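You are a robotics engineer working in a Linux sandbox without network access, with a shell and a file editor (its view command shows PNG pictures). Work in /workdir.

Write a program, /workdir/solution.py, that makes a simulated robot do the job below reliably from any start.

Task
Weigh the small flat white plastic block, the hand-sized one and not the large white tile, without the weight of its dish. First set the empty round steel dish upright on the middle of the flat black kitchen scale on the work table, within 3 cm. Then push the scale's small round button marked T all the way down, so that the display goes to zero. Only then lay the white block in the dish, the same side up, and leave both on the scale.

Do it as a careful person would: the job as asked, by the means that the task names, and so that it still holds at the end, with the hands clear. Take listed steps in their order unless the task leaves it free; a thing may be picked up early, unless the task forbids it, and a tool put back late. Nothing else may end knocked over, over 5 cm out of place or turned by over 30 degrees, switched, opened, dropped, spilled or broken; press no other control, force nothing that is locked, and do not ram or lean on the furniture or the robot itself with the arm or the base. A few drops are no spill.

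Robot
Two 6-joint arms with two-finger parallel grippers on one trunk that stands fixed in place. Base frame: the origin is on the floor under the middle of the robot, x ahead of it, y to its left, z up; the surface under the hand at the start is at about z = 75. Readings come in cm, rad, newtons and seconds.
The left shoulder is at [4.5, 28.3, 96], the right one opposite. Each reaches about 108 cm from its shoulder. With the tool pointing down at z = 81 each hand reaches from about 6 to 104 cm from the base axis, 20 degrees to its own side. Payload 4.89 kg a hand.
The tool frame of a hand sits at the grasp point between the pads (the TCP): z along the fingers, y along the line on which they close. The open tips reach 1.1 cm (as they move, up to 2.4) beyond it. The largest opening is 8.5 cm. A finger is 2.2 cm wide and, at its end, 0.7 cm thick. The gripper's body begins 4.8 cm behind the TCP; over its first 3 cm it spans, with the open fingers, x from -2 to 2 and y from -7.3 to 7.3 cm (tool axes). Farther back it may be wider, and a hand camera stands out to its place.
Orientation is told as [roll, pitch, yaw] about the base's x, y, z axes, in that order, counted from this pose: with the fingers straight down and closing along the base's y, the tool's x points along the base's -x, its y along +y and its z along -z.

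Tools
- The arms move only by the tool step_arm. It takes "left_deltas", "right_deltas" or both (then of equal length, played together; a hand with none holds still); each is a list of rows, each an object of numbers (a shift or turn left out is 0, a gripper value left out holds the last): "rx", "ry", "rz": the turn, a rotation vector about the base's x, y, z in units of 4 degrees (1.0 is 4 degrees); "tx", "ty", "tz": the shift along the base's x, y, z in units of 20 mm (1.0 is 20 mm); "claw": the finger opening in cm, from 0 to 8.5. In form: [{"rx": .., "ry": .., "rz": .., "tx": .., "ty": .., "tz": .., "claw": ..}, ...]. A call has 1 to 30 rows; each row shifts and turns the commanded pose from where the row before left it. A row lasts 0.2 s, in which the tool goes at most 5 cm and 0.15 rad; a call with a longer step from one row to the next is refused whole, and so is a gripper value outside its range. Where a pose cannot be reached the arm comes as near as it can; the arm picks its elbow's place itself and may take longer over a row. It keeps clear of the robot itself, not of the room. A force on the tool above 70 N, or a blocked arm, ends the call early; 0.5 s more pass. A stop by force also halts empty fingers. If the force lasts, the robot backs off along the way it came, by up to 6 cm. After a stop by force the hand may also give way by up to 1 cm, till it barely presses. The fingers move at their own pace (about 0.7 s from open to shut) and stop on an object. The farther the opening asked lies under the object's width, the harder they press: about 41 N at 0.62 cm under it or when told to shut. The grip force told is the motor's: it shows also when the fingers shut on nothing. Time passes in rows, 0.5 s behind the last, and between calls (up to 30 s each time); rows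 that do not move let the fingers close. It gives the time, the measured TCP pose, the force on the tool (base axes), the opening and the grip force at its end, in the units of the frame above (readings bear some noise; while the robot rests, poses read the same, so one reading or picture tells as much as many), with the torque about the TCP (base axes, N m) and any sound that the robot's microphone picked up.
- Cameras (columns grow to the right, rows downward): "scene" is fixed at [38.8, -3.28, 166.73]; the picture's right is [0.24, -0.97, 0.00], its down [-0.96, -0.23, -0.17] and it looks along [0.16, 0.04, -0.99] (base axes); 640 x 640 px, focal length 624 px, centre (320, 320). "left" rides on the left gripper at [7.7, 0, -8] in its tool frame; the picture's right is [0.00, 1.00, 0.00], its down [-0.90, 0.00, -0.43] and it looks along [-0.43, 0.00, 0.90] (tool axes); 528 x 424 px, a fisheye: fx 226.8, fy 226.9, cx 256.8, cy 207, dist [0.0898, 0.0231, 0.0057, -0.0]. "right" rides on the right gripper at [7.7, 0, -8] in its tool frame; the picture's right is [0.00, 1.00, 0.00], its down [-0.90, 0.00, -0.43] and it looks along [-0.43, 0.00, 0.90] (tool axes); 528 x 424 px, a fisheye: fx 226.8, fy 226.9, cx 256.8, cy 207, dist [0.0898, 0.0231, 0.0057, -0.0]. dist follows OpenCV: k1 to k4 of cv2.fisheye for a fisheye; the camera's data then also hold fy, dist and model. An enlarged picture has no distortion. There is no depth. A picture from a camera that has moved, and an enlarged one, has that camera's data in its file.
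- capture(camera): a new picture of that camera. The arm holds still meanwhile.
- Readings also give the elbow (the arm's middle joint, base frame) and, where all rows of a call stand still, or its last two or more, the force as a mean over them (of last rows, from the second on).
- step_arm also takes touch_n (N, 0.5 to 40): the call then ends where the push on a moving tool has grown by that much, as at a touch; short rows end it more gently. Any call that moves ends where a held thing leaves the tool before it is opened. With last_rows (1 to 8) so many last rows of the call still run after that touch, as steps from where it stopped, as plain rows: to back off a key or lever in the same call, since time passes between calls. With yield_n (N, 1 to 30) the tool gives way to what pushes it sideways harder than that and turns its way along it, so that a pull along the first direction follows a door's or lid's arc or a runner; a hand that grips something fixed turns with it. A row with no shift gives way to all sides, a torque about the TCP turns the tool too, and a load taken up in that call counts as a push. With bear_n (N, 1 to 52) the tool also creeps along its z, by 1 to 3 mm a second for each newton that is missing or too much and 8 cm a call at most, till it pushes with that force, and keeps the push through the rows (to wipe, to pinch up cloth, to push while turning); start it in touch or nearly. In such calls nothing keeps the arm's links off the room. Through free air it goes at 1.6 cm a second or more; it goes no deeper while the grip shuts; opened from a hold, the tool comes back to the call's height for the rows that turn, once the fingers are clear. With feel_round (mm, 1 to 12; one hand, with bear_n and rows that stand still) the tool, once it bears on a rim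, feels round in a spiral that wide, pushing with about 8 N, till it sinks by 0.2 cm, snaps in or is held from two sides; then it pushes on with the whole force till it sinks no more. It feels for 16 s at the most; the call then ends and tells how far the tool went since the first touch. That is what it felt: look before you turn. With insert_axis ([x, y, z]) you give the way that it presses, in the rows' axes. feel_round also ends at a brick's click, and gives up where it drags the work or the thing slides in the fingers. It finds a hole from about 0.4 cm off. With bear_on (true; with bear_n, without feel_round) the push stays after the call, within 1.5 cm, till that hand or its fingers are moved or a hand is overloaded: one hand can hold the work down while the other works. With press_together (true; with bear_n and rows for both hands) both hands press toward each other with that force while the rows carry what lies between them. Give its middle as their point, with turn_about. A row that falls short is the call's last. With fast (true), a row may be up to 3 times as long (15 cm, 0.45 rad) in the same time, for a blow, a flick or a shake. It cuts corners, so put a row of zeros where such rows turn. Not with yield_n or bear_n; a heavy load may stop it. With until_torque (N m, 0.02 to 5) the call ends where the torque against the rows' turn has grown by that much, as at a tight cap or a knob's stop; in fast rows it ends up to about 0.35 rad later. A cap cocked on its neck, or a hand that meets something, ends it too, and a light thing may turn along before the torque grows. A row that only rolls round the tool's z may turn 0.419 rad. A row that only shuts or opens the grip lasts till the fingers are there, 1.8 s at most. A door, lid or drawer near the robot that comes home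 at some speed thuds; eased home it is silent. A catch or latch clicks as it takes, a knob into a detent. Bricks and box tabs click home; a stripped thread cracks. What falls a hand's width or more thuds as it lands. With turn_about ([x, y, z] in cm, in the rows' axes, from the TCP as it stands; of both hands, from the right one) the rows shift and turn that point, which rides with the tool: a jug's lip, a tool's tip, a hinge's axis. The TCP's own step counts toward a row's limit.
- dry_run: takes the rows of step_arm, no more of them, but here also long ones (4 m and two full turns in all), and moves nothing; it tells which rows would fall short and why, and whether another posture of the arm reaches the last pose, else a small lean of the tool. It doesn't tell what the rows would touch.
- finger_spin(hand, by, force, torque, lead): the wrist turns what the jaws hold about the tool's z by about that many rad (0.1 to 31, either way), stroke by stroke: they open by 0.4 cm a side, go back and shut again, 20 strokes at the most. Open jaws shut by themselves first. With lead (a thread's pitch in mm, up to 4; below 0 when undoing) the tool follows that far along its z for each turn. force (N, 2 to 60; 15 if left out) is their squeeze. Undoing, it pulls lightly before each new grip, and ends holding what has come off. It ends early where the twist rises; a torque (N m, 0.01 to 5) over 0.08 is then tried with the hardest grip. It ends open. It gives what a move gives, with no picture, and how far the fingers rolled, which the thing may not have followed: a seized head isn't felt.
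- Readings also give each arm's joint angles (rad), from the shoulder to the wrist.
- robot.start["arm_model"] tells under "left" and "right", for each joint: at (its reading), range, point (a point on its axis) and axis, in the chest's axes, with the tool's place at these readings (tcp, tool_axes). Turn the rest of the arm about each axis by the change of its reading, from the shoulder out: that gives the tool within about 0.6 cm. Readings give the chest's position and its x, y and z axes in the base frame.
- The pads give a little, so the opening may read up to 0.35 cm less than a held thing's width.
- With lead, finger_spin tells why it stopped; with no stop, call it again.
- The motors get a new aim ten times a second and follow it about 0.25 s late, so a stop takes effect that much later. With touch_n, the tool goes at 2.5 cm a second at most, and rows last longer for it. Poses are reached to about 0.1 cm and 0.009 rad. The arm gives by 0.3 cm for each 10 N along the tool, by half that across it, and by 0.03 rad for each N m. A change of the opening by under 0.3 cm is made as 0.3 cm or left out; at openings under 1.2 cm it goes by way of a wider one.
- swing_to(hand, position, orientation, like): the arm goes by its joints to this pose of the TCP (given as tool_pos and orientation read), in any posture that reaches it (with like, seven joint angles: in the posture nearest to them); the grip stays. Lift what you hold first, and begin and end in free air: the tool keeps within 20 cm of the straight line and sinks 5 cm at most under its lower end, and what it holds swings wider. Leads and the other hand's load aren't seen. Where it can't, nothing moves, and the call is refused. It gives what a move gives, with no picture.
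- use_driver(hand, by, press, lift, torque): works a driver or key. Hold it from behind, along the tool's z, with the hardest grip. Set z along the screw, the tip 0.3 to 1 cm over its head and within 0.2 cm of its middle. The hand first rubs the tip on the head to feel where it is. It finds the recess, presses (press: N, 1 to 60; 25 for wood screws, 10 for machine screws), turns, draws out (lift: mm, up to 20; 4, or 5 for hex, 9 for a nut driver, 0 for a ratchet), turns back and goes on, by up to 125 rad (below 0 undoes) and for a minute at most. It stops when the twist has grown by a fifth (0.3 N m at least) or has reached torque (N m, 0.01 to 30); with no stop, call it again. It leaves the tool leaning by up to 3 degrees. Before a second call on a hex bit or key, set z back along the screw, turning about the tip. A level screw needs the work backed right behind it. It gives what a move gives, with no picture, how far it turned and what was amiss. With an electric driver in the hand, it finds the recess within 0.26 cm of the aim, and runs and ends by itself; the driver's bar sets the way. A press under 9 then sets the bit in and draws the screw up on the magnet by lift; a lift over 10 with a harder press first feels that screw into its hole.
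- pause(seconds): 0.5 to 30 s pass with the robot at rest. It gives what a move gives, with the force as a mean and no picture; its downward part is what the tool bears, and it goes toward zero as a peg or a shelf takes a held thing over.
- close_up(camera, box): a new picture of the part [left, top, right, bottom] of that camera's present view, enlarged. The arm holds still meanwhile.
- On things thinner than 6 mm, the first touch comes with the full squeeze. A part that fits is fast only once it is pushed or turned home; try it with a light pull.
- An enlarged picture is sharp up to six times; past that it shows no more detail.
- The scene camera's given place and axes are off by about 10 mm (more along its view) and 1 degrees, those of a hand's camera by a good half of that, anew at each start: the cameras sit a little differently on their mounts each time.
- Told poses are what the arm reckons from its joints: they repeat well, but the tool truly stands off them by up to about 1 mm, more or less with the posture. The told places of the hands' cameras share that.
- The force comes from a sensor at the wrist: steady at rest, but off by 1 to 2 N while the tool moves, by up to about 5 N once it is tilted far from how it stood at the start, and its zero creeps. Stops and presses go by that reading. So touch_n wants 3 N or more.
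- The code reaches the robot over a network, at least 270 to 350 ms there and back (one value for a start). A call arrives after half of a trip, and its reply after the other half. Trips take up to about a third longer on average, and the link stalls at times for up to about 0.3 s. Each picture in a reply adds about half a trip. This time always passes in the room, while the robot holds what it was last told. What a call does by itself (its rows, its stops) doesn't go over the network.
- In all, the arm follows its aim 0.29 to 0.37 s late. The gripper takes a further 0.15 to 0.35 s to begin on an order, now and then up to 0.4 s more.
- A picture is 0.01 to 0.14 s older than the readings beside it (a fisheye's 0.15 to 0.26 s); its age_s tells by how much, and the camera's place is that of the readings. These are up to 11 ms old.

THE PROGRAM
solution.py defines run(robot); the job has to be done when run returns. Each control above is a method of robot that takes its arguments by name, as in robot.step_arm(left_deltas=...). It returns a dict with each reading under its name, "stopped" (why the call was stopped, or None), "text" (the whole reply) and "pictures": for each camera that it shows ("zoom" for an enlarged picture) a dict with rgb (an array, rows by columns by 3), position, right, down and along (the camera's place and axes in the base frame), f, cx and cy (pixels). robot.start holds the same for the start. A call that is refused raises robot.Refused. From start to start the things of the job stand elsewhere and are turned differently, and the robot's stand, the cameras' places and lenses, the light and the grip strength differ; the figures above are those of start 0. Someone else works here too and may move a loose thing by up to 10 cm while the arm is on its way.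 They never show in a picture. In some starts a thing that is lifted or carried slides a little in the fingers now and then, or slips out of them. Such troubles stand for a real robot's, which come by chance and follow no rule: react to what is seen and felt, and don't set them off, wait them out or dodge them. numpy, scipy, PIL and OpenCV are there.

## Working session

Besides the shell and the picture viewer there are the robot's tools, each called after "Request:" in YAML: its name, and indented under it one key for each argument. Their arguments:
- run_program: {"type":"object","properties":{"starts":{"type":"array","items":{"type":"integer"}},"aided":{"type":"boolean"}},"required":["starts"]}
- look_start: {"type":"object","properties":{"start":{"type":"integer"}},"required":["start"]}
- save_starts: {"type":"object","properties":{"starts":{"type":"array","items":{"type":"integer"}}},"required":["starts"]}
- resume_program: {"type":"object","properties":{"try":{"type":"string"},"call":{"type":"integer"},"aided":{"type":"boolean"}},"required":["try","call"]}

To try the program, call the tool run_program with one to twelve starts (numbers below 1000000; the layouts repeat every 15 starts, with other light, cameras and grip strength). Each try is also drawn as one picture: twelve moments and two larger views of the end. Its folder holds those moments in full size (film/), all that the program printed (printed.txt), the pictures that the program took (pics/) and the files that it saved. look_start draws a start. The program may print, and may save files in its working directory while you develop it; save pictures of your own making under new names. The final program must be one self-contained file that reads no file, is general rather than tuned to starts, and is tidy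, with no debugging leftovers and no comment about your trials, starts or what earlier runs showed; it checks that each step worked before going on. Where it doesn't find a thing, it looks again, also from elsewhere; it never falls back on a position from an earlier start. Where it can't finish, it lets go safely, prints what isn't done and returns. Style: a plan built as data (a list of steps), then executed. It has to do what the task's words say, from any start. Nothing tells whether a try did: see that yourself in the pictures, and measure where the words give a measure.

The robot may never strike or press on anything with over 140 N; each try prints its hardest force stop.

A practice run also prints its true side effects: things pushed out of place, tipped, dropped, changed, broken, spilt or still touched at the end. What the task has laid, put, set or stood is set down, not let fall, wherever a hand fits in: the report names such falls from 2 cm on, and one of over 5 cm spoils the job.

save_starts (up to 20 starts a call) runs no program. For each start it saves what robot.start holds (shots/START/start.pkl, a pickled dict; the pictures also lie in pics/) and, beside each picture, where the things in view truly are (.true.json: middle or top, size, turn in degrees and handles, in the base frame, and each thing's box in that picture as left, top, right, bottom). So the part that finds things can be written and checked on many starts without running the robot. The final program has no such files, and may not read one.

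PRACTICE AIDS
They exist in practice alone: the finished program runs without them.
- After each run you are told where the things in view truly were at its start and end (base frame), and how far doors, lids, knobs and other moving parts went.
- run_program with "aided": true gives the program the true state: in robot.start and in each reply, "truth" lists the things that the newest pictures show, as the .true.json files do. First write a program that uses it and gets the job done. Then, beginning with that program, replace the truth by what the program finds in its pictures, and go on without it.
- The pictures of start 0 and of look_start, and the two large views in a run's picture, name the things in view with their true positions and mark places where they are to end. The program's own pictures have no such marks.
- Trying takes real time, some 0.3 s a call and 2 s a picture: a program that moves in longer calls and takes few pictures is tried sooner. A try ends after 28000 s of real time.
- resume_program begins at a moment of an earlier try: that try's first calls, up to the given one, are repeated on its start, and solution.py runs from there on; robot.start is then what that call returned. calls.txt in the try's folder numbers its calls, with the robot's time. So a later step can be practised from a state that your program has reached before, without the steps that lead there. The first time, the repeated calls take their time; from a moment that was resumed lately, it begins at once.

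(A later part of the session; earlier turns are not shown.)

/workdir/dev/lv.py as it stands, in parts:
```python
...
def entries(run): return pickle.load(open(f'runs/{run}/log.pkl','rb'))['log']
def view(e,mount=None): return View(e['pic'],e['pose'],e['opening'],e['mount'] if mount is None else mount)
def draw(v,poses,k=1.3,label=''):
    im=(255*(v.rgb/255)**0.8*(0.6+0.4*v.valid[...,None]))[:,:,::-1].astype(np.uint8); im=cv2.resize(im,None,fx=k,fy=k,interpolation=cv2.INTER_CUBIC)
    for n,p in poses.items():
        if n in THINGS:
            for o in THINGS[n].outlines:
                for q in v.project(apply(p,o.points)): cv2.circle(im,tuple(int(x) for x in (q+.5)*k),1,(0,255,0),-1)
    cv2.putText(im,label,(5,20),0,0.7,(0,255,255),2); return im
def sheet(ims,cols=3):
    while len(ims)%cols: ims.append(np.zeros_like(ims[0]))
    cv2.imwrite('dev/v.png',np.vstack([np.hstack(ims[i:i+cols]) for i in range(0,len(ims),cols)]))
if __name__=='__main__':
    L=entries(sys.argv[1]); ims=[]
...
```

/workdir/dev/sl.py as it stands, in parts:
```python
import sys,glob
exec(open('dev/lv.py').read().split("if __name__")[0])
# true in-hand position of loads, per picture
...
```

Request:
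run_program:
  starts: [30,33,38,39,40,41,42,43,44]
  aided: true

```text
start 30: the program ran to its end; ended at 236 s after 101 calls; force stops 0; side effects: none; picture: runs/011_start30/film.png
truly, at the start (base frame, cm): steel parts dish middle [61.6, -6.7, 77.1], turned 178.0 degrees; kitchen scale pan top [67.8, 14.0, 76.8], turned -90.0 degrees; kitchen scale tare button middle [57.4, 8.5, 76.9], slid to -0.0 (shut 0.0, open 0.2); white plastic block middle [57.6, -25.3, 75.7], turned 10.0 degrees; dish top [61.6, -6.7, 76.4], turned 178.0 degrees; laptop tray middle [73.2, -23.8, 98.5], turned to -0.0 degrees (shut 0.0, open 40.0); lens locker door middle [65.6, -23.3, 82.7], turned to 0.0 degrees (shut 0.0, open 100.0); tray side clamp middle [69.0, -44.1, 97.6], slid to 0.0 (shut 0.0, open 6.4); aluminium lens locker middle [72.2, -24.6, 83.1], turned -90.0 degrees; tray side clamp middle [69.1, -3.5, 97.6], slid to 0.0 (shut 0.0, open 6.4); steel test disc middle [61.4, -39.6, 75.1], turned -70.0 degrees; kitchen scale middle [66.0, 14.0, 75.9], turned -90.0 degrees; stop screw middle [58.7, -47.8, 77.9], turned -90.0 degrees; motor lead middle [75.6, -37.2, 75.6]; round metal plug middle [75.9, -42.0, 75.8], turned -86.0 degrees; laptop middle [92.0, 17.5, 75.9], turned -90.0 degrees
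truly, at the end (base frame, cm): steel parts dish middle [67.5, 13.9, 78.9], turned 173.0 degrees; kitchen scale pan top [67.8, 14.0, 76.8], turned -90.0 degrees; kitchen scale tare button middle [57.4, 8.5, 76.9], slid to -0.0 (shut 0.0, open 0.2); white plastic block middle [67.5, 14.2, 79.7], turned 81.0 degrees; dish top [67.5, 13.9, 78.2], turned 173.0 degrees; kitchen scale middle [66.0, 14.0, 75.9], turned -90.0 degrees; tray side clamp middle [69.1, -3.5, 97.6], slid to 0.0 (shut 0.0, open 6.4); tray side clamp middle [69.0, -44.1, 97.6], slid to 0.0 (shut 0.0, open 6.4); stop screw middle [58.7, -47.8, 77.9], turned -90.0 degrees
truly, parts that move: kitchen scale tare button slides from 0 (shut) to 2 (open) mm: -0 at the start, -0 to 2 on the way, -0 at the end; laptop tray turns from 0 (shut) to 40 (open) degrees: -0 at the start, -0 to -0 on the way, -0 at the end; lens locker door turns from 0 (shut) to 100 (open) degrees: 0 at the start, 0 to 0 on the way, 0 at the end; tray side clamp slides from 0 (shut) to 64 (open) mm: 0 at the start, 0 to 0 on the way, 0 at the end; laptop lid turns from 0 (shut) to 120 (open) degrees: 106 at the start, 106 to 106 on the way, 106 at the end; next design key slides from 0 (shut) to 2 (open) mm: -0 at the start, -0 to -0 on the way, -0 at the end; mark key slides from 0 (shut) to 2 (open) mm: -0 at the start, -0 to -0 on the way, -0 at the end; frame key slides from 0 (shut) to 2 (open) mm: -0 at the start, -0 to -0 on the way, -0 at the end
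While trying to set the dish on the middle of the scale: the dish is not where it was.
Done: the block lies in the dish on the tared scale.

start 33: the program ran to its end; ended at 213 s after 99 calls; force stops 0; side effects: none; picture: runs/011_start33/film.png
truly, at the start (base frame, cm): steel parts dish middle [60.5, -5.0, 77.1], turned -90.0 degrees; kitchen scale pan top [67.8, 14.0, 76.8], turned -90.0 degrees; kitchen scale tare button middle [57.4, 8.5, 76.9], slid to -0.0 (shut 0.0, open 0.2); white plastic block middle [57.2, -23.4, 75.7], turned -23.0 degrees; dish top [60.5, -5.0, 76.4], turned -90.0 degrees; laptop tray middle [73.2, -23.8, 98.5], turned to -0.0 degrees (shut 0.0, open 40.0); lens locker door middle [65.6, -23.3, 82.7], turned to 0.0 degrees (shut 0.0, open 100.0); tray side clamp middle [69.1, -3.5, 97.6], slid to 0.0 (shut 0.0, open 6.4); tray side clamp middle [69.0, -44.1, 97.6], slid to 0.0 (shut 0.0, open 6.4); aluminium lens locker middle [72.2, -24.6, 83.1], turned -90.0 degrees; steel test disc middle [61.4, -39.6, 75.1], turned -70.0 degrees; steel tag middle [82.7, 40.1, 75.5], turned -73.0 degrees; kitchen scale middle [66.0, 14.0, 75.9], turned -90.0 degrees; stop screw middle [58.7, -47.8, 77.9], turned -90.0 degrees; coiled motor lead middle [84.2, -37.3, 77.3], turned -90.0 degrees; steel tag middle [82.7, 46.7, 75.5], turned -84.0 degrees
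truly, at the end (base frame, cm): steel parts dish middle [67.4, 13.9, 78.9], turned -90.0 degrees; kitchen scale pan top [67.8, 14.0, 76.8], turned -90.0 degrees; kitchen scale tare button middle [57.4, 8.5, 76.9], slid to -0.0 (shut 0.0, open 0.2); white plastic block middle [67.4, 13.7, 79.7], turned -104.0 degrees; dish top [67.4, 13.9, 78.2], turned -90.0 degrees; kitchen scale middle [66.0, 14.0, 75.9], turned -90.0 degrees; tray side clamp middle [69.1, -3.5, 97.6], slid to 0.0 (shut 0.0, open 6.4); tray side clamp middle [69.0, -44.1, 97.6], slid to 0.0 (shut 0.0, open 6.4); stop screw middle [58.7, -47.8, 77.9], turned -90.0 degrees
truly, parts that move: kitchen scale tare button slides from 0 (shut) to 2 (open) mm: -0 at the start, -0 to 2 on the way, -0 at the end; laptop tray turns from 0 (shut) to 40 (open) degrees: -0 at the start, -0 to -0 on the way, -0 at the end; lens locker door turns from 0 (shut) to 100 (open) degrees: 0 at the start, 0 to 0 on the way, 0 at the end; tray side clamp slides from 0 (shut) to 64 (open) mm: 0 at the start, 0 to 0 on the way, 0 at the end; next design key slides from 0 (shut) to 2 (open) mm: -0 at the start, -0 to -0 on the way, -0 at the end; mark key slides from 0 (shut) to 2 (open) mm: -0 at the start, -0 to -0 on the way, -0 at the end; laptop lid turns from 0 (shut) to 120 (open) degrees: 106 at the start, 106 to 106 on the way, 106 at the end; frame key slides from 0 (shut) to 2 (open) mm: -0 at the start, -0 to -0 on the way, -0 at the end
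While trying to slide the block to where the fingers fit round it: the block is not where it was.
Done: the block lies in the dish on the tared scale.

start 38: the program ran to its end; ended at 201 s after 92 calls; force stops 0; side effects: none; picture: runs/011_start38/film.png
truly, at the start (base frame, cm): steel parts dish middle [77.1, -4.6, 77.1], turned 1.0 degrees; kitchen scale pan top [72.8, 14.0, 76.8], turned -90.0 degrees; kitchen scale tare button middle [62.4, 8.5, 76.9], slid to -0.0 (shut 0.0, open 0.2); white plastic block middle [63.1, -28.2, 75.7], turned -90.0 degrees; dish top [77.1, -4.6, 76.4], turned 1.0 degrees; tray side clamp middle [74.0, -44.1, 97.6], slid to 0.0 (shut 0.0, open 6.4); laptop tray middle [78.2, -23.8, 98.5], turned to -0.0 degrees (shut 0.0, open 40.0); lens locker door middle [70.6, -23.3, 82.7], turned to 0.0 degrees (shut 0.0, open 100.0); steel test disc middle [66.4, -39.6, 75.1], turned -70.0 degrees; aluminium lens locker middle [77.2, -24.6, 83.1], turned -90.0 degrees; stop screw middle [63.7, -47.8, 77.9], turned -90.0 degrees; kitchen scale middle [71.0, 14.0, 75.9], turned -90.0 degrees; tray side clamp middle [74.1, -3.5, 97.6], slid to 0.0 (shut 0.0, open 6.4); motor lead middle [80.6, -37.2, 75.6]; round metal plug middle [80.9, -42.0, 75.8], turned -86.0 degrees; steel tag middle [87.7, 40.1, 75.5], turned -73.0 degrees
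truly, at the end (base frame, cm): steel parts dish middle [72.1, 13.8, 78.9], turned 4.0 degrees; kitchen scale pan top [72.8, 14.0, 76.8], turned -90.0 degrees; kitchen scale tare button middle [62.4, 8.5, 76.9], slid to -0.0 (shut 0.0, open 0.2); white plastic block middle [72.2, 13.5, 79.8], turned -82.0 degrees; dish top [72.1, 13.8, 78.2], turned 4.0 degrees; kitchen scale middle [71.0, 14.0, 75.9], turned -90.0 degrees; tray side clamp middle [74.1, -3.5, 97.6], slid to 0.0 (shut 0.0, open 6.4)
truly, parts that move: kitchen scale tare button slides from 0 (shut) to 2 (open) mm: -0 at the start, -0 to 2 on the way, -0 at the end; tray side clamp slides from 0 (shut) to 64 (open) mm: 0 at the start, 0 to 0 on the way, 0 at the end; laptop tray turns from 0 (shut) to 40 (open) degrees: -0 at the start, -0 to -0 on the way, -0 at the end; lens locker door turns from 0 (shut) to 100 (open) degrees: 0 at the start, 0 to 0 on the way, 0 at the end; laptop lid turns from 0 (shut) to 120 (open) degrees: 106 at the start, 106 to 106 on the way, 106 at the end; next design key slides from 0 (shut) to 2 (open) mm: -0 at the start, -0 to -0 on the way, -0 at the end; mark key slides from 0 (shut) to 2 (open) mm: -0 at the start, -0 to -0 on the way, -0 at the end; frame key slides from 0 (shut) to 2 (open) mm: -0 at the start, -0 to -0 on the way, -0 at the end
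While trying to set the dish on the middle of the scale: the dish is not where it was.
Done: the block lies in the dish on the tared scale.

start 39: the program ran to its end; ended at 204 s after 90 calls; force stops 0; side effects: none; picture: runs/011_start39/film.png
truly, at the start (base frame, cm): steel parts dish middle [68.0, 4.4, 77.1], turned -98.0 degrees; kitchen scale pan top [67.8, 24.0, 76.8], turned -90.0 degrees; kitchen scale tare button middle [57.4, 18.5, 76.9], slid to -0.0 (shut 0.0, open 0.2); white plastic block middle [58.5, -15.1, 75.7], turned -13.0 degrees; dish top [68.0, 4.4, 76.4], turned -98.0 degrees; laptop tray middle [73.2, -13.8, 98.5], turned to -0.0 degrees (shut 0.0, open 40.0); lens locker door middle [65.6, -13.3, 82.7], turned to 0.0 degrees (shut 0.0, open 100.0); tray side clamp middle [69.1, 6.5, 97.6], slid to 0.0 (shut 0.0, open 6.4); tray side clamp middle [69.0, -34.1, 97.6], slid to 0.0 (shut 0.0, open 6.4); aluminium lens locker middle [72.2, -14.6, 83.1], turned -90.0 degrees; steel test disc middle [61.4, -29.6, 75.1], turned -70.0 degrees; kitchen scale middle [66.0, 24.0, 75.9], turned -90.0 degrees; stop screw middle [58.7, -37.8, 77.9], turned -90.0 degrees; motor lead middle [75.6, -27.2, 75.6]; steel tag middle [82.7, 50.1, 75.5], turned -73.0 degrees
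truly, at the end (base frame, cm): steel parts dish middle [67.4, 23.9, 78.9], turned -102.0 degrees; kitchen scale pan top [67.8, 24.0, 76.8], turned -90.0 degrees; kitchen scale tare button middle [57.4, 18.5, 76.9], slid to -0.0 (shut 0.0, open 0.2); white plastic block middle [67.4, 23.6, 79.8], turned -93.0 degrees; dish top [67.4, 23.9, 78.2], turned -102.0 degrees; tray side clamp middle [69.1, 6.5, 97.6], slid to 0.0 (shut 0.0, open 6.4); kitchen scale middle [66.0, 24.0, 75.9], turned -90.0 degrees; stop screw middle [58.7, -37.8, 77.9], turned -90.0 degrees; tray side clamp middle [69.0, -34.1, 97.6], slid to 0.0 (shut 0.0, open 6.4)
truly, parts that move: kitchen scale tare button slides from 0 (shut) to 2 (open) mm: -0 at the start, -0 to 2 on the way, -0 at the end; laptop tray turns from 0 (shut) to 40 (open) degrees: -0 at the start, -0 to -0 on the way, -0 at the end; lens locker door turns from 0 (shut) to 100 (open) degrees: 0 at the start, 0 to 0 on the way, 0 at the end; tray side clamp slides from 0 (shut) to 64 (open) mm: 0 at the start, 0 to 0 on the way, 0 at the end; next design key slides from 0 (shut) to 2 (open) mm: -0 at the start, -0 to -0 on the way, -0 at the end; mark key slides from 0 (shut) to 2 (open) mm: -0 at the start, -0 to -0 on the way, -0 at the end; laptop lid turns from 0 (shut) to 120 (open) degrees: 106 at the start, 106 to 106 on the way, 106 at the end; frame key slides from 0 (shut) to 2 (open) mm: -0 at the start, -0 to -0 on the way, -0 at the end
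While trying to slide the block to where the fingers fit round it: the arm was stopped: stopped in row 3 (left hand): the held thing left the tool; the commanded pose is now the measured one.
Done: the block lies in the dish on the tared scale.

start 40: the program ran to its end; ended at 268 s after 122 calls; force stops 0; side effects: none; picture: runs/011_start40/film.png
truly, at the start (base frame, cm): steel parts dish middle [62.0, -5.1, 77.1], turned 86.0 degrees; kitchen scale pan top [67.8, 14.0, 76.8], turned -90.0 degrees; kitchen scale tare button middle [57.4, 8.5, 76.9], slid to -0.0 (shut 0.0, open 0.2); white plastic block middle [57.0, -31.0, 75.7], turned -178.0 degrees; dish top [62.0, -5.1, 76.4], turned 86.0 degrees; laptop tray middle [73.2, -23.8, 98.5], turned to -0.0 degrees (shut 0.0, open 40.0); tray side clamp middle [69.0, -44.1, 97.6], slid to 0.0 (shut 0.0, open 6.4); lens locker door middle [65.6, -23.3, 82.7], turned to 0.0 degrees (shut 0.0, open 100.0); aluminium lens locker middle [72.2, -24.6, 83.1], turned -90.0 degrees; tray side clamp middle [69.1, -3.5, 97.6], slid to 0.0 (shut 0.0, open 6.4); steel test disc middle [61.4, -39.6, 75.1], turned -70.0 degrees; kitchen scale middle [66.0, 14.0, 75.9], turned -90.0 degrees; stop screw middle [58.7, -47.8, 77.9], turned -90.0 degrees; steel tag middle [82.7, 40.1, 75.5], turned -73.0 degrees; steel tag middle [82.7, 46.7, 75.5], turned -84.0 degrees; white backing tile middle [69.2, -59.4, 78.0], turned -90.0 degrees
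truly, at the end (base frame, cm): steel parts dish middle [67.1, 13.6, 78.9], turned 85.0 degrees; kitchen scale pan top [67.8, 14.0, 76.8], turned -90.0 degrees; kitchen scale tare button middle [57.4, 8.5, 76.9], slid to -0.0 (shut 0.0, open 0.2); white plastic block middle [56.0, -31.3, 75.7], turned 145.0 degrees; dish top [67.1, 13.6, 78.2], turned 85.0 degrees; kitchen scale middle [66.0, 14.0, 75.9], turned -90.0 degrees; tray side clamp middle [69.1, -3.5, 97.6], slid to 0.0 (shut 0.0, open 6.4); tray side clamp middle [69.0, -44.1, 97.6], slid to 0.0 (shut 0.0, open 6.4); stop screw middle [58.7, -47.8, 77.9], turned -90.0 degrees
truly, parts that move: kitchen scale tare button slides from 0 (shut) to 2 (open) mm: -0 at the start, -0 to 2 on the way, -0 at the end; laptop tray turns from 0 (shut) to 40 (open) degrees: -0 at the start, -0 to -0 on the way, -0 at the end; tray side clamp slides from 0 (shut) to 64 (open) mm: 0 at the start, 0 to 0 on the way, 0 at the end; lens locker door turns from 0 (shut) to 100 (open) degrees: 0 at the start, 0 to 0 on the way, 0 at the end; next design key slides from 0 (shut) to 2 (open) mm: -0 at the start, -0 to -0 on the way, -0 at the end; mark key slides from 0 (shut) to 2 (open) mm: -0 at the start, -0 to -0 on the way, -0 at the end; laptop lid turns from 0 (shut) to 120 (open) degrees: 106 at the start, 106 to 106 on the way, 106 at the end; frame key slides from 0 (shut) to 2 (open) mm: -0 at the start, -0 to -0 on the way, -0 at the end
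While trying to slide the block to where the fingers fit round it: the block is not where it was.
While trying to slide the block to where the fingers fit round it: the arm was stopped: stopped in row 4 (left hand): the held thing left the tool; the commanded pose is now the measured one.
While trying to lay the block in the dish: the block is not where it was.
While trying to lay the block in the dish: the block is not where it was.
While trying to lay the block in the dish: the block is not where it was.
While trying to lay the block in the dish: the block is not where it was.
While trying to lay the block in the dish: the block is not where it was.
While trying to lay the block in the dish: the block is not where it was.
Not done: lay the block in the dish; take the hand clear and see that all still holds

start 41: the program ran to its end; ended at 179 s after 78 calls; force stops 0; side effects: none; picture: runs/011_start41/film.png
truly, at the start (base frame, cm): steel parts dish middle [60.5, 5.0, 77.1], turned -90.0 degrees; kitchen scale pan top [67.8, 24.0, 76.8], turned -90.0 degrees; kitchen scale tare button middle [57.4, 18.5, 76.9], slid to -0.0 (shut 0.0, open 0.2); white plastic block middle [57.3, -17.2, 75.7], turned -31.0 degrees; dish top [60.5, 5.0, 76.4], turned -90.0 degrees; laptop tray middle [73.2, -13.8, 98.5], turned to -0.0 degrees (shut 0.0, open 40.0); lens locker door middle [65.6, -13.3, 82.7], turned to 0.0 degrees (shut 0.0, open 100.0); tray side clamp middle [69.0, -34.1, 97.6], slid to 0.0 (shut 0.0, open 6.4); tray side clamp middle [69.1, 6.5, 97.6], slid to 0.0 (shut 0.0, open 6.4); aluminium lens locker middle [72.2, -14.6, 83.1], turned -90.0 degrees; steel test disc middle [61.4, -29.6, 75.1], turned -70.0 degrees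; stop screw middle [58.7, -37.8, 77.9], turned -90.0 degrees; kitchen scale middle [66.0, 24.0, 75.9], turned -90.0 degrees; white backing tile middle [69.2, -49.4, 78.0], turned -90.0 degrees
truly, at the end (base frame, cm): steel parts dish middle [67.5, 24.0, 78.9], turned -85.0 degrees; kitchen scale pan top [67.8, 24.0, 76.8], turned -90.0 degrees; kitchen scale tare button middle [57.4, 18.5, 76.9], slid to -0.0 (shut 0.0, open 0.2); white plastic block middle [67.5, 23.8, 79.7], turned -100.0 degrees; dish top [67.5, 24.0, 78.2], turned -85.0 degrees; tray side clamp middle [69.1, 6.5, 97.6], slid to 0.0 (shut 0.0, open 6.4); kitchen scale middle [66.0, 24.0, 75.9], turned -90.0 degrees; stop screw middle [58.7, -37.8, 77.9], turned -90.0 degrees; tray side clamp middle [69.0, -34.1, 97.6], slid to 0.0 (shut 0.0, open 6.4)
truly, parts that move: kitchen scale tare button slides from 0 (shut) to 2 (open) mm: -0 at the start, -0 to 2 on the way, -0 at the end; laptop tray turns from 0 (shut) to 40 (open) degrees: -0 at the start, -0 to -0 on the way, -0 at the end; lens locker door turns from 0 (shut) to 100 (open) degrees: 0 at the start, 0 to 0 on the way, 0 at the end; tray side clamp slides from 0 (shut) to 64 (open) mm: 0 at the start, 0 to 0 on the way, 0 at the end; next design key slides from 0 (shut) to 2 (open) mm: -0 at the start, -0 to -0 on the way, -0 at the end; mark key slides from 0 (shut) to 2 (open) mm: -0 at the start, -0 to -0 on the way, -0 at the end; laptop lid turns from 0 (shut) to 120 (open) degrees: 106 at the start, 106 to 106 on the way, 106 at the end; frame key slides from 0 (shut) to 2 (open) mm: -0 at the start, -0 to -0 on the way, -0 at the end
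Done: the block lies in the dish on the tared scale.

start 42: the program ran to its end; ended at 186 s after 80 calls; force stops 0; side effects: none; picture: runs/011_start42/film.png
truly, at the start (base frame, cm): steel parts dish middle [60.7, -0.9, 77.1], turned -4.0 degrees; kitchen scale pan top [67.8, 19.0, 76.8], turned -90.0 degrees; kitchen scale tare button middle [57.4, 13.5, 76.9], slid to -0.0 (shut 0.0, open 0.2); white plastic block middle [57.1, -26.7, 75.7], turned -95.0 degrees; dish top [60.7, -0.9, 76.4], turned -4.0 degrees; lens locker door middle [65.6, -18.3, 82.7], turned to 0.0 degrees (shut 0.0, open 100.0); laptop tray middle [73.2, -18.8, 98.5], turned to -0.0 degrees (shut 0.0, open 40.0); tray side clamp middle [69.1, 1.5, 97.6], slid to 0.0 (shut 0.0, open 6.4); aluminium lens locker middle [72.2, -19.6, 83.1], turned -90.0 degrees; tray side clamp middle [69.0, -39.1, 97.6], slid to 0.0 (shut 0.0, open 6.4); kitchen scale middle [66.0, 19.0, 75.9], turned -90.0 degrees; steel test disc middle [61.4, -34.6, 75.1], turned -70.0 degrees; stop screw middle [58.7, -42.8, 77.9], turned -90.0 degrees; steel tag middle [82.7, 45.1, 75.5], turned -73.0 degrees; steel tag middle [82.7, 51.7, 75.5], turned -84.0 degrees; tray of blanks middle [87.5, 51.5, 75.7], turned -90.0 degrees
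truly, at the end (base frame, cm): steel parts dish middle [67.5, 19.1, 78.9], turned -6.0 degrees; kitchen scale pan top [67.8, 19.0, 76.8], turned -90.0 degrees; kitchen scale tare button middle [57.4, 13.5, 76.9], slid to -0.0 (shut 0.0, open 0.2); white plastic block middle [67.5, 18.8, 79.7], turned -95.0 degrees; dish top [67.5, 19.1, 78.2], turned -6.0 degrees; tray side clamp middle [69.1, 1.5, 97.6], slid to 0.0 (shut 0.0, open 6.4); kitchen scale middle [66.0, 19.0, 75.9], turned -90.0 degrees; tray side clamp middle [69.0, -39.1, 97.6], slid to 0.0 (shut 0.0, open 6.4); stop screw middle [58.7, -42.8, 77.9], turned -90.0 degrees
truly, parts that move: kitchen scale tare button slides from 0 (shut) to 2 (open) mm: -0 at the start, -0 to 2 on the way, -0 at the end; lens locker door turns from 0 (shut) to 100 (open) degrees: 0 at the start, 0 to 0 on the way, 0 at the end; laptop tray turns from 0 (shut) to 40 (open) degrees: -0 at the start, -0 to -0 on the way, -0 at the end; tray side clamp slides from 0 (shut) to 64 (open) mm: 0 at the start, 0 to 0 on the way, 0 at the end; laptop lid turns from 0 (shut) to 120 (open) degrees: 106 at the start, 106 to 106 on the way, 106 at the end; next design key slides from 0 (shut) to 2 (open) mm: -0 at the start, -0 to -0 on the way, -0 at the end; mark key slides from 0 (shut) to 2 (open) mm: -0 at the start, -0 to -0 on the way, -0 at the end; frame key slides from 0 (shut) to 2 (open) mm: -0 at the start, -0 to -0 on the way, -0 at the end
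Done: the block lies in the dish on the tared scale.

start 43: the program ran to its end; ended at 231 s after 110 calls; force stops 0; side effects: none; picture: runs/011_start43/film.png
truly, at the start (base frame, cm): steel parts dish middle [57.8, -5.7, 77.1], turned 179.0 degrees; kitchen scale pan top [62.8, 14.0, 76.8], turned -90.0 degrees; kitchen scale tare button middle [52.4, 8.5, 76.9], slid to -0.0 (shut 0.0, open 0.2); white plastic block middle [50.0, -31.9, 75.7], turned 0.0 degrees; dish top [57.8, -5.7, 76.4], turned 179.0 degrees; laptop tray middle [68.2, -23.8, 98.5], turned to -0.0 degrees (shut 0.0, open 40.0); tray side clamp middle [64.0, -44.1, 97.6], slid to 0.0 (shut 0.0, open 6.4); lens locker door middle [60.6, -23.3, 82.7], turned to 0.0 degrees (shut 0.0, open 100.0); aluminium lens locker middle [67.2, -24.6, 83.1], turned -90.0 degrees; tray side clamp middle [64.1, -3.5, 97.6], slid to 0.0 (shut 0.0, open 6.4); kitchen scale middle [61.0, 14.0, 75.9], turned -90.0 degrees; steel test disc middle [56.4, -39.6, 75.1], turned -70.0 degrees; stop screw middle [53.7, -47.8, 77.9], turned -90.0 degrees; coiled motor lead middle [79.2, -37.3, 77.3], turned -90.0 degrees; laptop middle [87.0, 17.5, 75.9], turned -90.0 degrees; steel tag middle [77.7, 40.1, 75.5], turned -73.0 degrees
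truly, at the end (base frame, cm): steel parts dish middle [62.5, 14.0, 78.9], turned -180.0 degrees; kitchen scale pan top [62.8, 14.0, 76.8], turned -90.0 degrees; kitchen scale tare button middle [52.4, 8.5, 76.9], slid to -0.0 (shut 0.0, open 0.2); white plastic block middle [51.0, -29.1, 75.7], turned -14.0 degrees; dish top [62.5, 14.0, 78.2], turned -180.0 degrees; kitchen scale middle [61.0, 14.0, 75.9], turned -90.0 degrees; tray side clamp middle [64.1, -3.5, 97.6], slid to 0.0 (shut 0.0, open 6.4); lens cap middle [62.2, -62.1, 109.0], turned -90.0 degrees; tray side clamp middle [64.0, -44.1, 97.6], slid to 0.0 (shut 0.0, open 6.4); stop screw middle [53.7, -47.8, 77.9], turned -90.0 degrees; steel test disc middle [56.4, -39.6, 75.1], turned -70.0 degrees
truly, parts that move: kitchen scale tare button slides from 0 (shut) to 2 (open) mm: -0 at the start, -0 to 2 on the way, -0 at the end; laptop tray turns from 0 (shut) to 40 (open) degrees: -0 at the start, -0 to -0 on the way, -0 at the end; tray side clamp slides from 0 (shut) to 64 (open) mm: 0 at the start, 0 to 0 on the way, 0 at the end; lens locker door turns from 0 (shut) to 100 (open) degrees: 0 at the start, 0 to 0 on the way, 0 at the end; next design key slides from 0 (shut) to 2 (open) mm: -0 at the start, -0 to -0 on the way, -0 at the end; mark key slides from 0 (shut) to 2 (open) mm: -0 at the start, -0 to -0 on the way, -0 at the end; frame key slides from 0 (shut) to 2 (open) mm: -0 at the start, -0 to -0 on the way, -0 at the end; stop key slides from 0 (shut) to 2 (open) mm: -0 at the start, -0 to -0 on the way, -0 at the end
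While trying to lay the block in the dish: the block is not where it was.
While trying to lay the block in the dish: the block is not where it was.
While trying to lay the block in the dish: the block is not where it was.
While trying to lay the block in the dish: the block is not where it was.
While trying to lay the block in the dish: the block is not where it was.
While trying to lay the block in the dish: the block is not where it was.
Not done: lay the block in the dish; take the hand clear and see that all still holds

start 44: the program ran to its end; ended at 201 s after 88 calls; force stops 0; side effects: none; picture: runs/011_start44/film.png
truly, at the start (base frame, cm): steel parts dish middle [63.5, -0.5, 77.1], turned 12.0 degrees; kitchen scale pan top [67.8, 19.0, 76.8], turned -90.0 degrees; kitchen scale tare button middle [57.4, 13.5, 76.9], slid to -0.0 (shut 0.0, open 0.2); white plastic block middle [56.2, -18.4, 75.7], turned 155.0 degrees; dish top [63.5, -0.5, 76.4], turned 12.0 degrees; laptop tray middle [73.2, -18.8, 98.5], turned to -0.0 degrees (shut 0.0, open 40.0); lens locker door middle [65.6, -18.3, 82.7], turned to 0.0 degrees (shut 0.0, open 100.0); tray side clamp middle [69.1, 1.5, 97.6], slid to 0.0 (shut 0.0, open 6.4); aluminium lens locker middle [72.2, -19.6, 83.1], turned -90.0 degrees; tray side clamp middle [69.0, -39.1, 97.6], slid to 0.0 (shut 0.0, open 6.4); steel test disc middle [61.4, -34.6, 75.1], turned -70.0 degrees; kitchen scale middle [66.0, 19.0, 75.9], turned -90.0 degrees; stop screw middle [58.7, -42.8, 77.9], turned -90.0 degrees; round metal plug middle [75.9, -37.0, 75.8], turned -86.0 degrees; steel tag middle [82.7, 45.1, 75.5], turned -73.0 degrees
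truly, at the end (base frame, cm): steel parts dish middle [67.5, 19.1, 78.9], turned 14.0 degrees; kitchen scale pan top [67.8, 19.0, 76.8], turned -90.0 degrees; kitchen scale tare button middle [57.4, 13.5, 76.9], slid to -0.0 (shut 0.0, open 0.2); white plastic block middle [67.4, 19.5, 79.7], turned 79.0 degrees; dish top [67.5, 19.1, 78.2], turned 14.0 degrees; tray side clamp middle [69.1, 1.5, 97.6], slid to 0.0 (shut 0.0, open 6.4); kitchen scale middle [66.0, 19.0, 75.9], turned -90.0 degrees; tray side clamp middle [69.0, -39.1, 97.6], slid to 0.0 (shut 0.0, open 6.4); stop screw middle [58.7, -42.8, 77.9], turned -90.0 degrees
truly, parts that move: kitchen scale tare button slides from 0 (shut) to 2 (open) mm: -0 at the start, -0 to 2 on the way, -0 at the end; laptop tray turns from 0 (shut) to 40 (open) degrees: -0 at the start, -0 to -0 on the way, -0 at the end; lens locker door turns from 0 (shut) to 100 (open) degrees: 0 at the start, 0 to 0 on the way, 0 at the end; tray side clamp slides from 0 (shut) to 64 (open) mm: 0 at the start, 0 to 0 on the way, 0 at the end; next design key slides from 0 (shut) to 2 (open) mm: -0 at the start, -0 to -0 on the way, -0 at the end; laptop lid turns from 0 (shut) to 120 (open) degrees: 106 at the start, 106 to 106 on the way, 106 at the end; mark key slides from 0 (shut) to 2 (open) mm: -0 at the start, -0 to -0 on the way, -0 at the end; frame key slides from 0 (shut) to 2 (open) mm: -0 at the start, -0 to -0 on the way, -0 at the end
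While trying to slide the block to where the fingers fit round it: the arm was stopped: stopped in row 4 (left hand): the held thing left the tool; the commanded pose is now the measured one.
Done: the block lies in the dish on the tared scale.
```

```bash
cd /workdir && for s in 40 43; do echo == $s; grep -v '^          fit' runs/011_start$s/dev.txt | cut -c1-135 | sed -n '/STEP slide/,$p' | grep -v -e ' l 4  [0-9]' | head -48; done
```

```text
== 40
STEP slide the block to where the fingers fit round it
   #53 t121 l 3   [59.66, 13.71, 93.78] [ 0. -0. -0.] F [0.0, 0.0, 0.2] w 7.51 
   #54 t127 l 24   [55.32, -31.01, 81.18] [  0. -30.  14.] F [0.4, 1.1, -0.8] w 7.51 
   #55 picture
      fit block 1 [ 56.73 -30.85  75.  ] y180 t0.0 sup 0.73 ERR [-0.27  0.15 -0.  ] tilt 0 dyaw 0.2
SETBACK the block is not where it was
STEP look again at what has moved
   #56 t130 l 5   [56.51, -30.72, 90.34] [ -0. -12.  10.] F [-0.2, 0.3, -0.7] w 7.51 
   #58 picture
   #59 t135 l 5   [56.6, -30.65, 90.33] [  0. -12. -15.] F [-0.2, -0.3, -0.3] w 8.53 
   #60 picture
      FIND block [ 56.8  -31.03  75.  ] y180 t0.0 ERR [-0.2  -0.03 -0.  ] tilt 0 dyaw 0.4
STEP slide the block to where the fingers fit round it
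   #62 t143 l 7   [55.33, -31.28, 81.14] [ -0. -30.  14.] F [0.2, 0.3, -0.5] w 7.51 
   #63 picture
      fit block 1 [ 56.67 -30.87  75.  ] y180 t0.0 sup 0.75 ERR [-0.33  0.13 -0.  ] tilt 0 dyaw 0.2
   #64 t145 l 1   [55.26, -31.07, 81.17] [ -0. -30.  14.] F [0.3, 0.5, -0.7] w 7.51 
   #65 t149 l 14 {'touch_n': 4.0}  [57.01, -30.53, 78.15] [  0. -30.  15.] F [0.7, 0.6, 0.3] w 7.55 stopped in row 14 (left hand): the 
   #66 t156 l 30 {'bear_n': 8.0}  [56.5, -30.84, 78.17] [  0. -30. -28.] F [-2.6, 0.6, 9.6] w 7.34 
   #67 t158 l 3 {'bear_n': 8.0}  [56.5, -30.83, 78.18] [  0. -30. -30.] F [0.6, 0.5, 9.6] w 7.31 
   #68 t160 l 4   [55.17, -29.95, 80.22] [  0. -30. -30.] F [-0.3, -0.3, -1.3] w 7.51 stopped in row 4 (left hand): the held thing left
SETBACK the arm was stopped: stopped in row 4 (left hand): the held thing left the tool; the commanded pose is now the measured one
STEP look again at what has moved
   #69 t162 l 6   [55.58, -30.99, 90.3] [  0. -12. -15.] F [0.0, -0.1, -0.7] w 7.51 
   #71 picture
   #72 t167 l 5   [55.64, -31.11, 90.29] [  0. -12.  10.] F [0.5, 0.2, -0.7] w 8.53 
   #73 picture
      FIND block [ 55.87 -31.32  75.  ] y142 t0.0 ERR [-0.13 -0.02 -0.  ] tilt 0 dyaw 0.0
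STEP lay the block in the dish
   #75 t173 l 9   [55.44, -31.91, 80.5] [  0. -10.  52.] F [0.2, 0.1, 0.1] w 8.02 
   #76 picture
      fit block 1 [ 56.18 -30.94  75.  ] y141 t0.0 sup 0.69 ERR [ 0.18  0.36 -0.  ] tilt 0 dyaw -1.3
SETBACK the block is not where it was
STEP look again at what has moved
   #77 t177 l 9   [55.69, -31.32, 90.41] [  0. -12.  10.] F [0.2, 0.0, -0.5] w 8.02 
   #79 picture
   #80 t182 l 5   [55.63, -31.27, 90.3] [  0. -12. -15.] F [-0.1, 0.0, -0.6] w 8.53 
   #81 picture
      FIND block [ 55.87 -31.32  75.  ] y142 t0.0 ERR [-0.13 -0.02 -0.  ] tilt 0 dyaw 0.1
STEP lay the block in the dish
   #83 t189 l 13   [55.5, -31.87, 80.57] [ -0. -10.  52.] F [0.5, 0.3, -0.2] w 8.02 
   #84 picture
      fit block 1 [ 56.16 -30.97  75.  ] y141 t0.0 sup 0.70 ERR [ 0.16  0.33 -0.  ] tilt 0 dyaw -1.2
SETBACK the block is not where it was
STEP look again at what has moved
   #85 t192 l 9   [55.72, -31.42, 90.26] [  0. -12.  10.] F [0.3, 0.0, -1.1] w 8.02 
   #87 picture
   #88 t197 l 5   [55.69, -31.21, 90.31] [  0. -12. -15.] F [0.3, -0.1, -0.5] w 8.53 
== 43
STEP slide the block to where the fingers fit round it
   #49 t104 l 3   [54.78, 14.11, 93.76] [0. 0. 0.] F [-0.5, -0.1, 0.9] w 7.51 
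   #50 t109 l 24   [49.73, -31.8, 81.38] [ -0. -15.  -3.] F [0.6, 0.7, 1.4] w 7.51 
   #51 picture
      fit block 1 [ 49.77 -31.77  75.  ] y-3 t0.0 sup 0.99 ERR [-0.23  0.13 -0.  ] tilt 0 dyaw 0.0
   #52 t111 l 1   [49.61, -31.98, 81.35] [ -0. -15.  -2.] F [0.5, 0.4, 1.5] w 7.51 
   #53 t114 l 14 {'touch_n': 4.0}  [50.44, -31.97, 78.07] [  0. -15.  -3.] F [0.6, 0.5, 2.7] w 7.51 stopped in row 14 (left hand): the 
   #54 t119 l 17 {'bear_n': 8.0}  [51.52, -29.15, 78.03] [  0. -16. -18.] F [-0.5, -2.5, 8.5] w 7.58 
   #55 t120 l 4   [50.71, -28.73, 80.95] [  0. -15. -18.] F [0.7, 0.2, 1.5] w 7.51 
   #56 t122 l 1   [50.68, -28.86, 81.34] [ -0. -15. -18.] F [0.5, -0.4, 1.3] w 7.51 
   #57 t124 l 5   [50.66, -28.57, 90.28] [  0. -12. -15.] F [0.2, 0.6, 0.9] w 7.51 
   #59 picture
   #60 t128 l 5   [50.8, -28.64, 90.26] [  0. -12.  10.] F [0.7, 0.7, 1.3] w 8.51 
   #61 picture
      FIND block [ 50.88 -28.94  75.  ] y-17 t0.0 ERR [-0.12  0.16 -0.  ] tilt 0 dyaw -0.2
STEP lay the block in the dish
   #63 t135 l 13   [50.57, -29.87, 80.56] [ -0. -20.  73.] F [0.4, -0.9, 2.1] w 8.03 
   #64 picture
      fit block 1 [ 51.15 -28.33  75.  ] y-18 t0.0 sup 0.68 ERR [ 0.15  0.77 -0.  ] tilt 0 dyaw -1.0
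SETBACK the block is not where it was
STEP look again at what has moved
   #65 t138 l 9   [50.68, -29.1, 90.31] [  0. -12.  30.] F [0.5, -0.3, 0.9] w 8.03 
   #67 picture
   #68 t143 l 9   [50.69, -28.86, 90.33] [  0. -12. -15.] F [1.1, 0.0, 0.9] w 8.51 
   #69 picture
      FIND block [ 50.89 -28.91  75.  ] y-17 t0.0 ERR [-0.11  0.19 -0.  ] tilt 0 dyaw -0.1
STEP lay the block in the dish
   #71 t150 l 17   [50.57, -29.85, 80.49] [  0. -20.  73.] F [0.7, -0.8, 1.6] w 8.03 
   #72 picture
      fit block 1 [ 51.14 -28.34  75.  ] y-18 t0.0 sup 0.68 ERR [ 0.14  0.76 -0.  ] tilt 0 dyaw -0.9
SETBACK the block is not where it was
STEP look again at what has moved
   #73 t154 l 13   [50.73, -29.01, 90.36] [ -0. -12.  10.] F [0.5, 0.2, 1.6] w 8.03 
   #75 picture
   #76 t159 l 5   [50.69, -28.85, 90.25] [  0. -12. -15.] F [0.9, -0.3, 1.5] w 8.51 
   #77 picture
      FIND block [ 50.89 -28.95  75.  ] y-17 t0.0 ERR [-0.11  0.15 -0.  ] tilt 0 dyaw -0.2
STEP lay the block in the dish
   #79 t166 l 17   [50.61, -29.89, 80.54] [  0. -20.  73.] F [-0.4, -0.6, 1.6] w 8.03 
   #80 picture
      fit block 1 [ 51.16 -28.35  75.  ] y-18 t0.0 sup 0.67 ERR [ 0.16  0.75 -0.  ] tilt 0 dyaw -1.0
SETBACK the block is not where it was
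STEP look again at what has moved
   #81 t170 l 13   [50.69, -29.0, 90.35] [ -0. -12.  10.] F [0.2, 0.9, 0.6] w 8.03 
   #83 picture
   #84 t175 l 5   [50.68, -28.94, 90.2] [ -0. -12. -15.] F [0.7, -0.2, 1.2] w 8.51 
   #85 picture
      FIND block [ 50.87 -28.95  75.  ] y-17 t0.0 ERR [-0.13  0.15 -0.  ] tilt 0 dyaw -0.1
```

```bash
cd /workdir && python3 - <<'E'
exec(open('dev/lv.py').read().split("if __name__")[0])
ims=[]
for run,ns in (('011_start40',(55,76)),('011_start43',(64,)),):
    for e in entries(run):
        if e['n'] in ns: ims.append(draw(view(e),{'block':e['at']['block']},k=1.5,label=run[4:]+' '+str(e['n'])))
import re
txt=open('runs/011_start33/dev.txt').read()
i=txt.index('SETBACK'); print(txt[i-400:i+600])
n=int(re.findall(r'#(\d+) picture',txt[:i])[-1])
e=[e for e in entries('011_start33') if e['n']==n][0]; ims.append(draw(view(e),{'block':e['at']['block']},k=1.5,label='33'))
sheet(ims,2)
E
```

```text
 the fingers fit round it
   #47 t105 l 4  7.5 [64.82, 14.08, 91.83] [-0.  0.  0.] F [0.2, -0.2, -1.5] w 7.53 
   #48 t110 l 17   [51.71, -15.26, 89.42] [  0. -15. -26.] F [-0.6, 0.2, -0.4] w 7.53 
   #49 t112 l 7   [56.65, -23.28, 81.34] [  0. -15. -26.] F [-0.6, 1.2, -0.9] w 7.53 
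   #50 picture
      fit block 1 [ 56.91 -23.96  75.  ] y-27 t0.0 sup 0.25 ERR [-1.69 -9.86 -0.  ] tilt 0 dyaw -2.0
SETBACK the block is not where it was
STEP look again at what has moved
   #51 t115 l 5   [56.8, -23.06, 90.31] [  0. -12. -15.] F [-0.4, 0.0, -1.0] w 7.53 
   #52 t117 l 4  8.5 [56.8, -23.05, 90.3] [  0. -12. -15.] F [-0.7, 0.1, -1.0] w 8.52 
   #53 picture
   #54 t120 l 5   [56.72, -23.25, 90.29] [ -0. -12.  10.] F [-0.5, 0.2, -1.2] w 8.52 
   #55 picture
          fit block 2 [ 58.39 -13.9   74.96] y-26 t4.5 sup 0.99 ERR [-0.18  0.25 -0.04] tilt 0 dyaw -1.2
          fit block 2 [ 58.35 -13.94  75.05] y-26 t4.9 sup 0.99 ERR [-0.21  0.21  0.05] tilt 0 dyaw -1.3
          fit block 2 [ 58.31 
```

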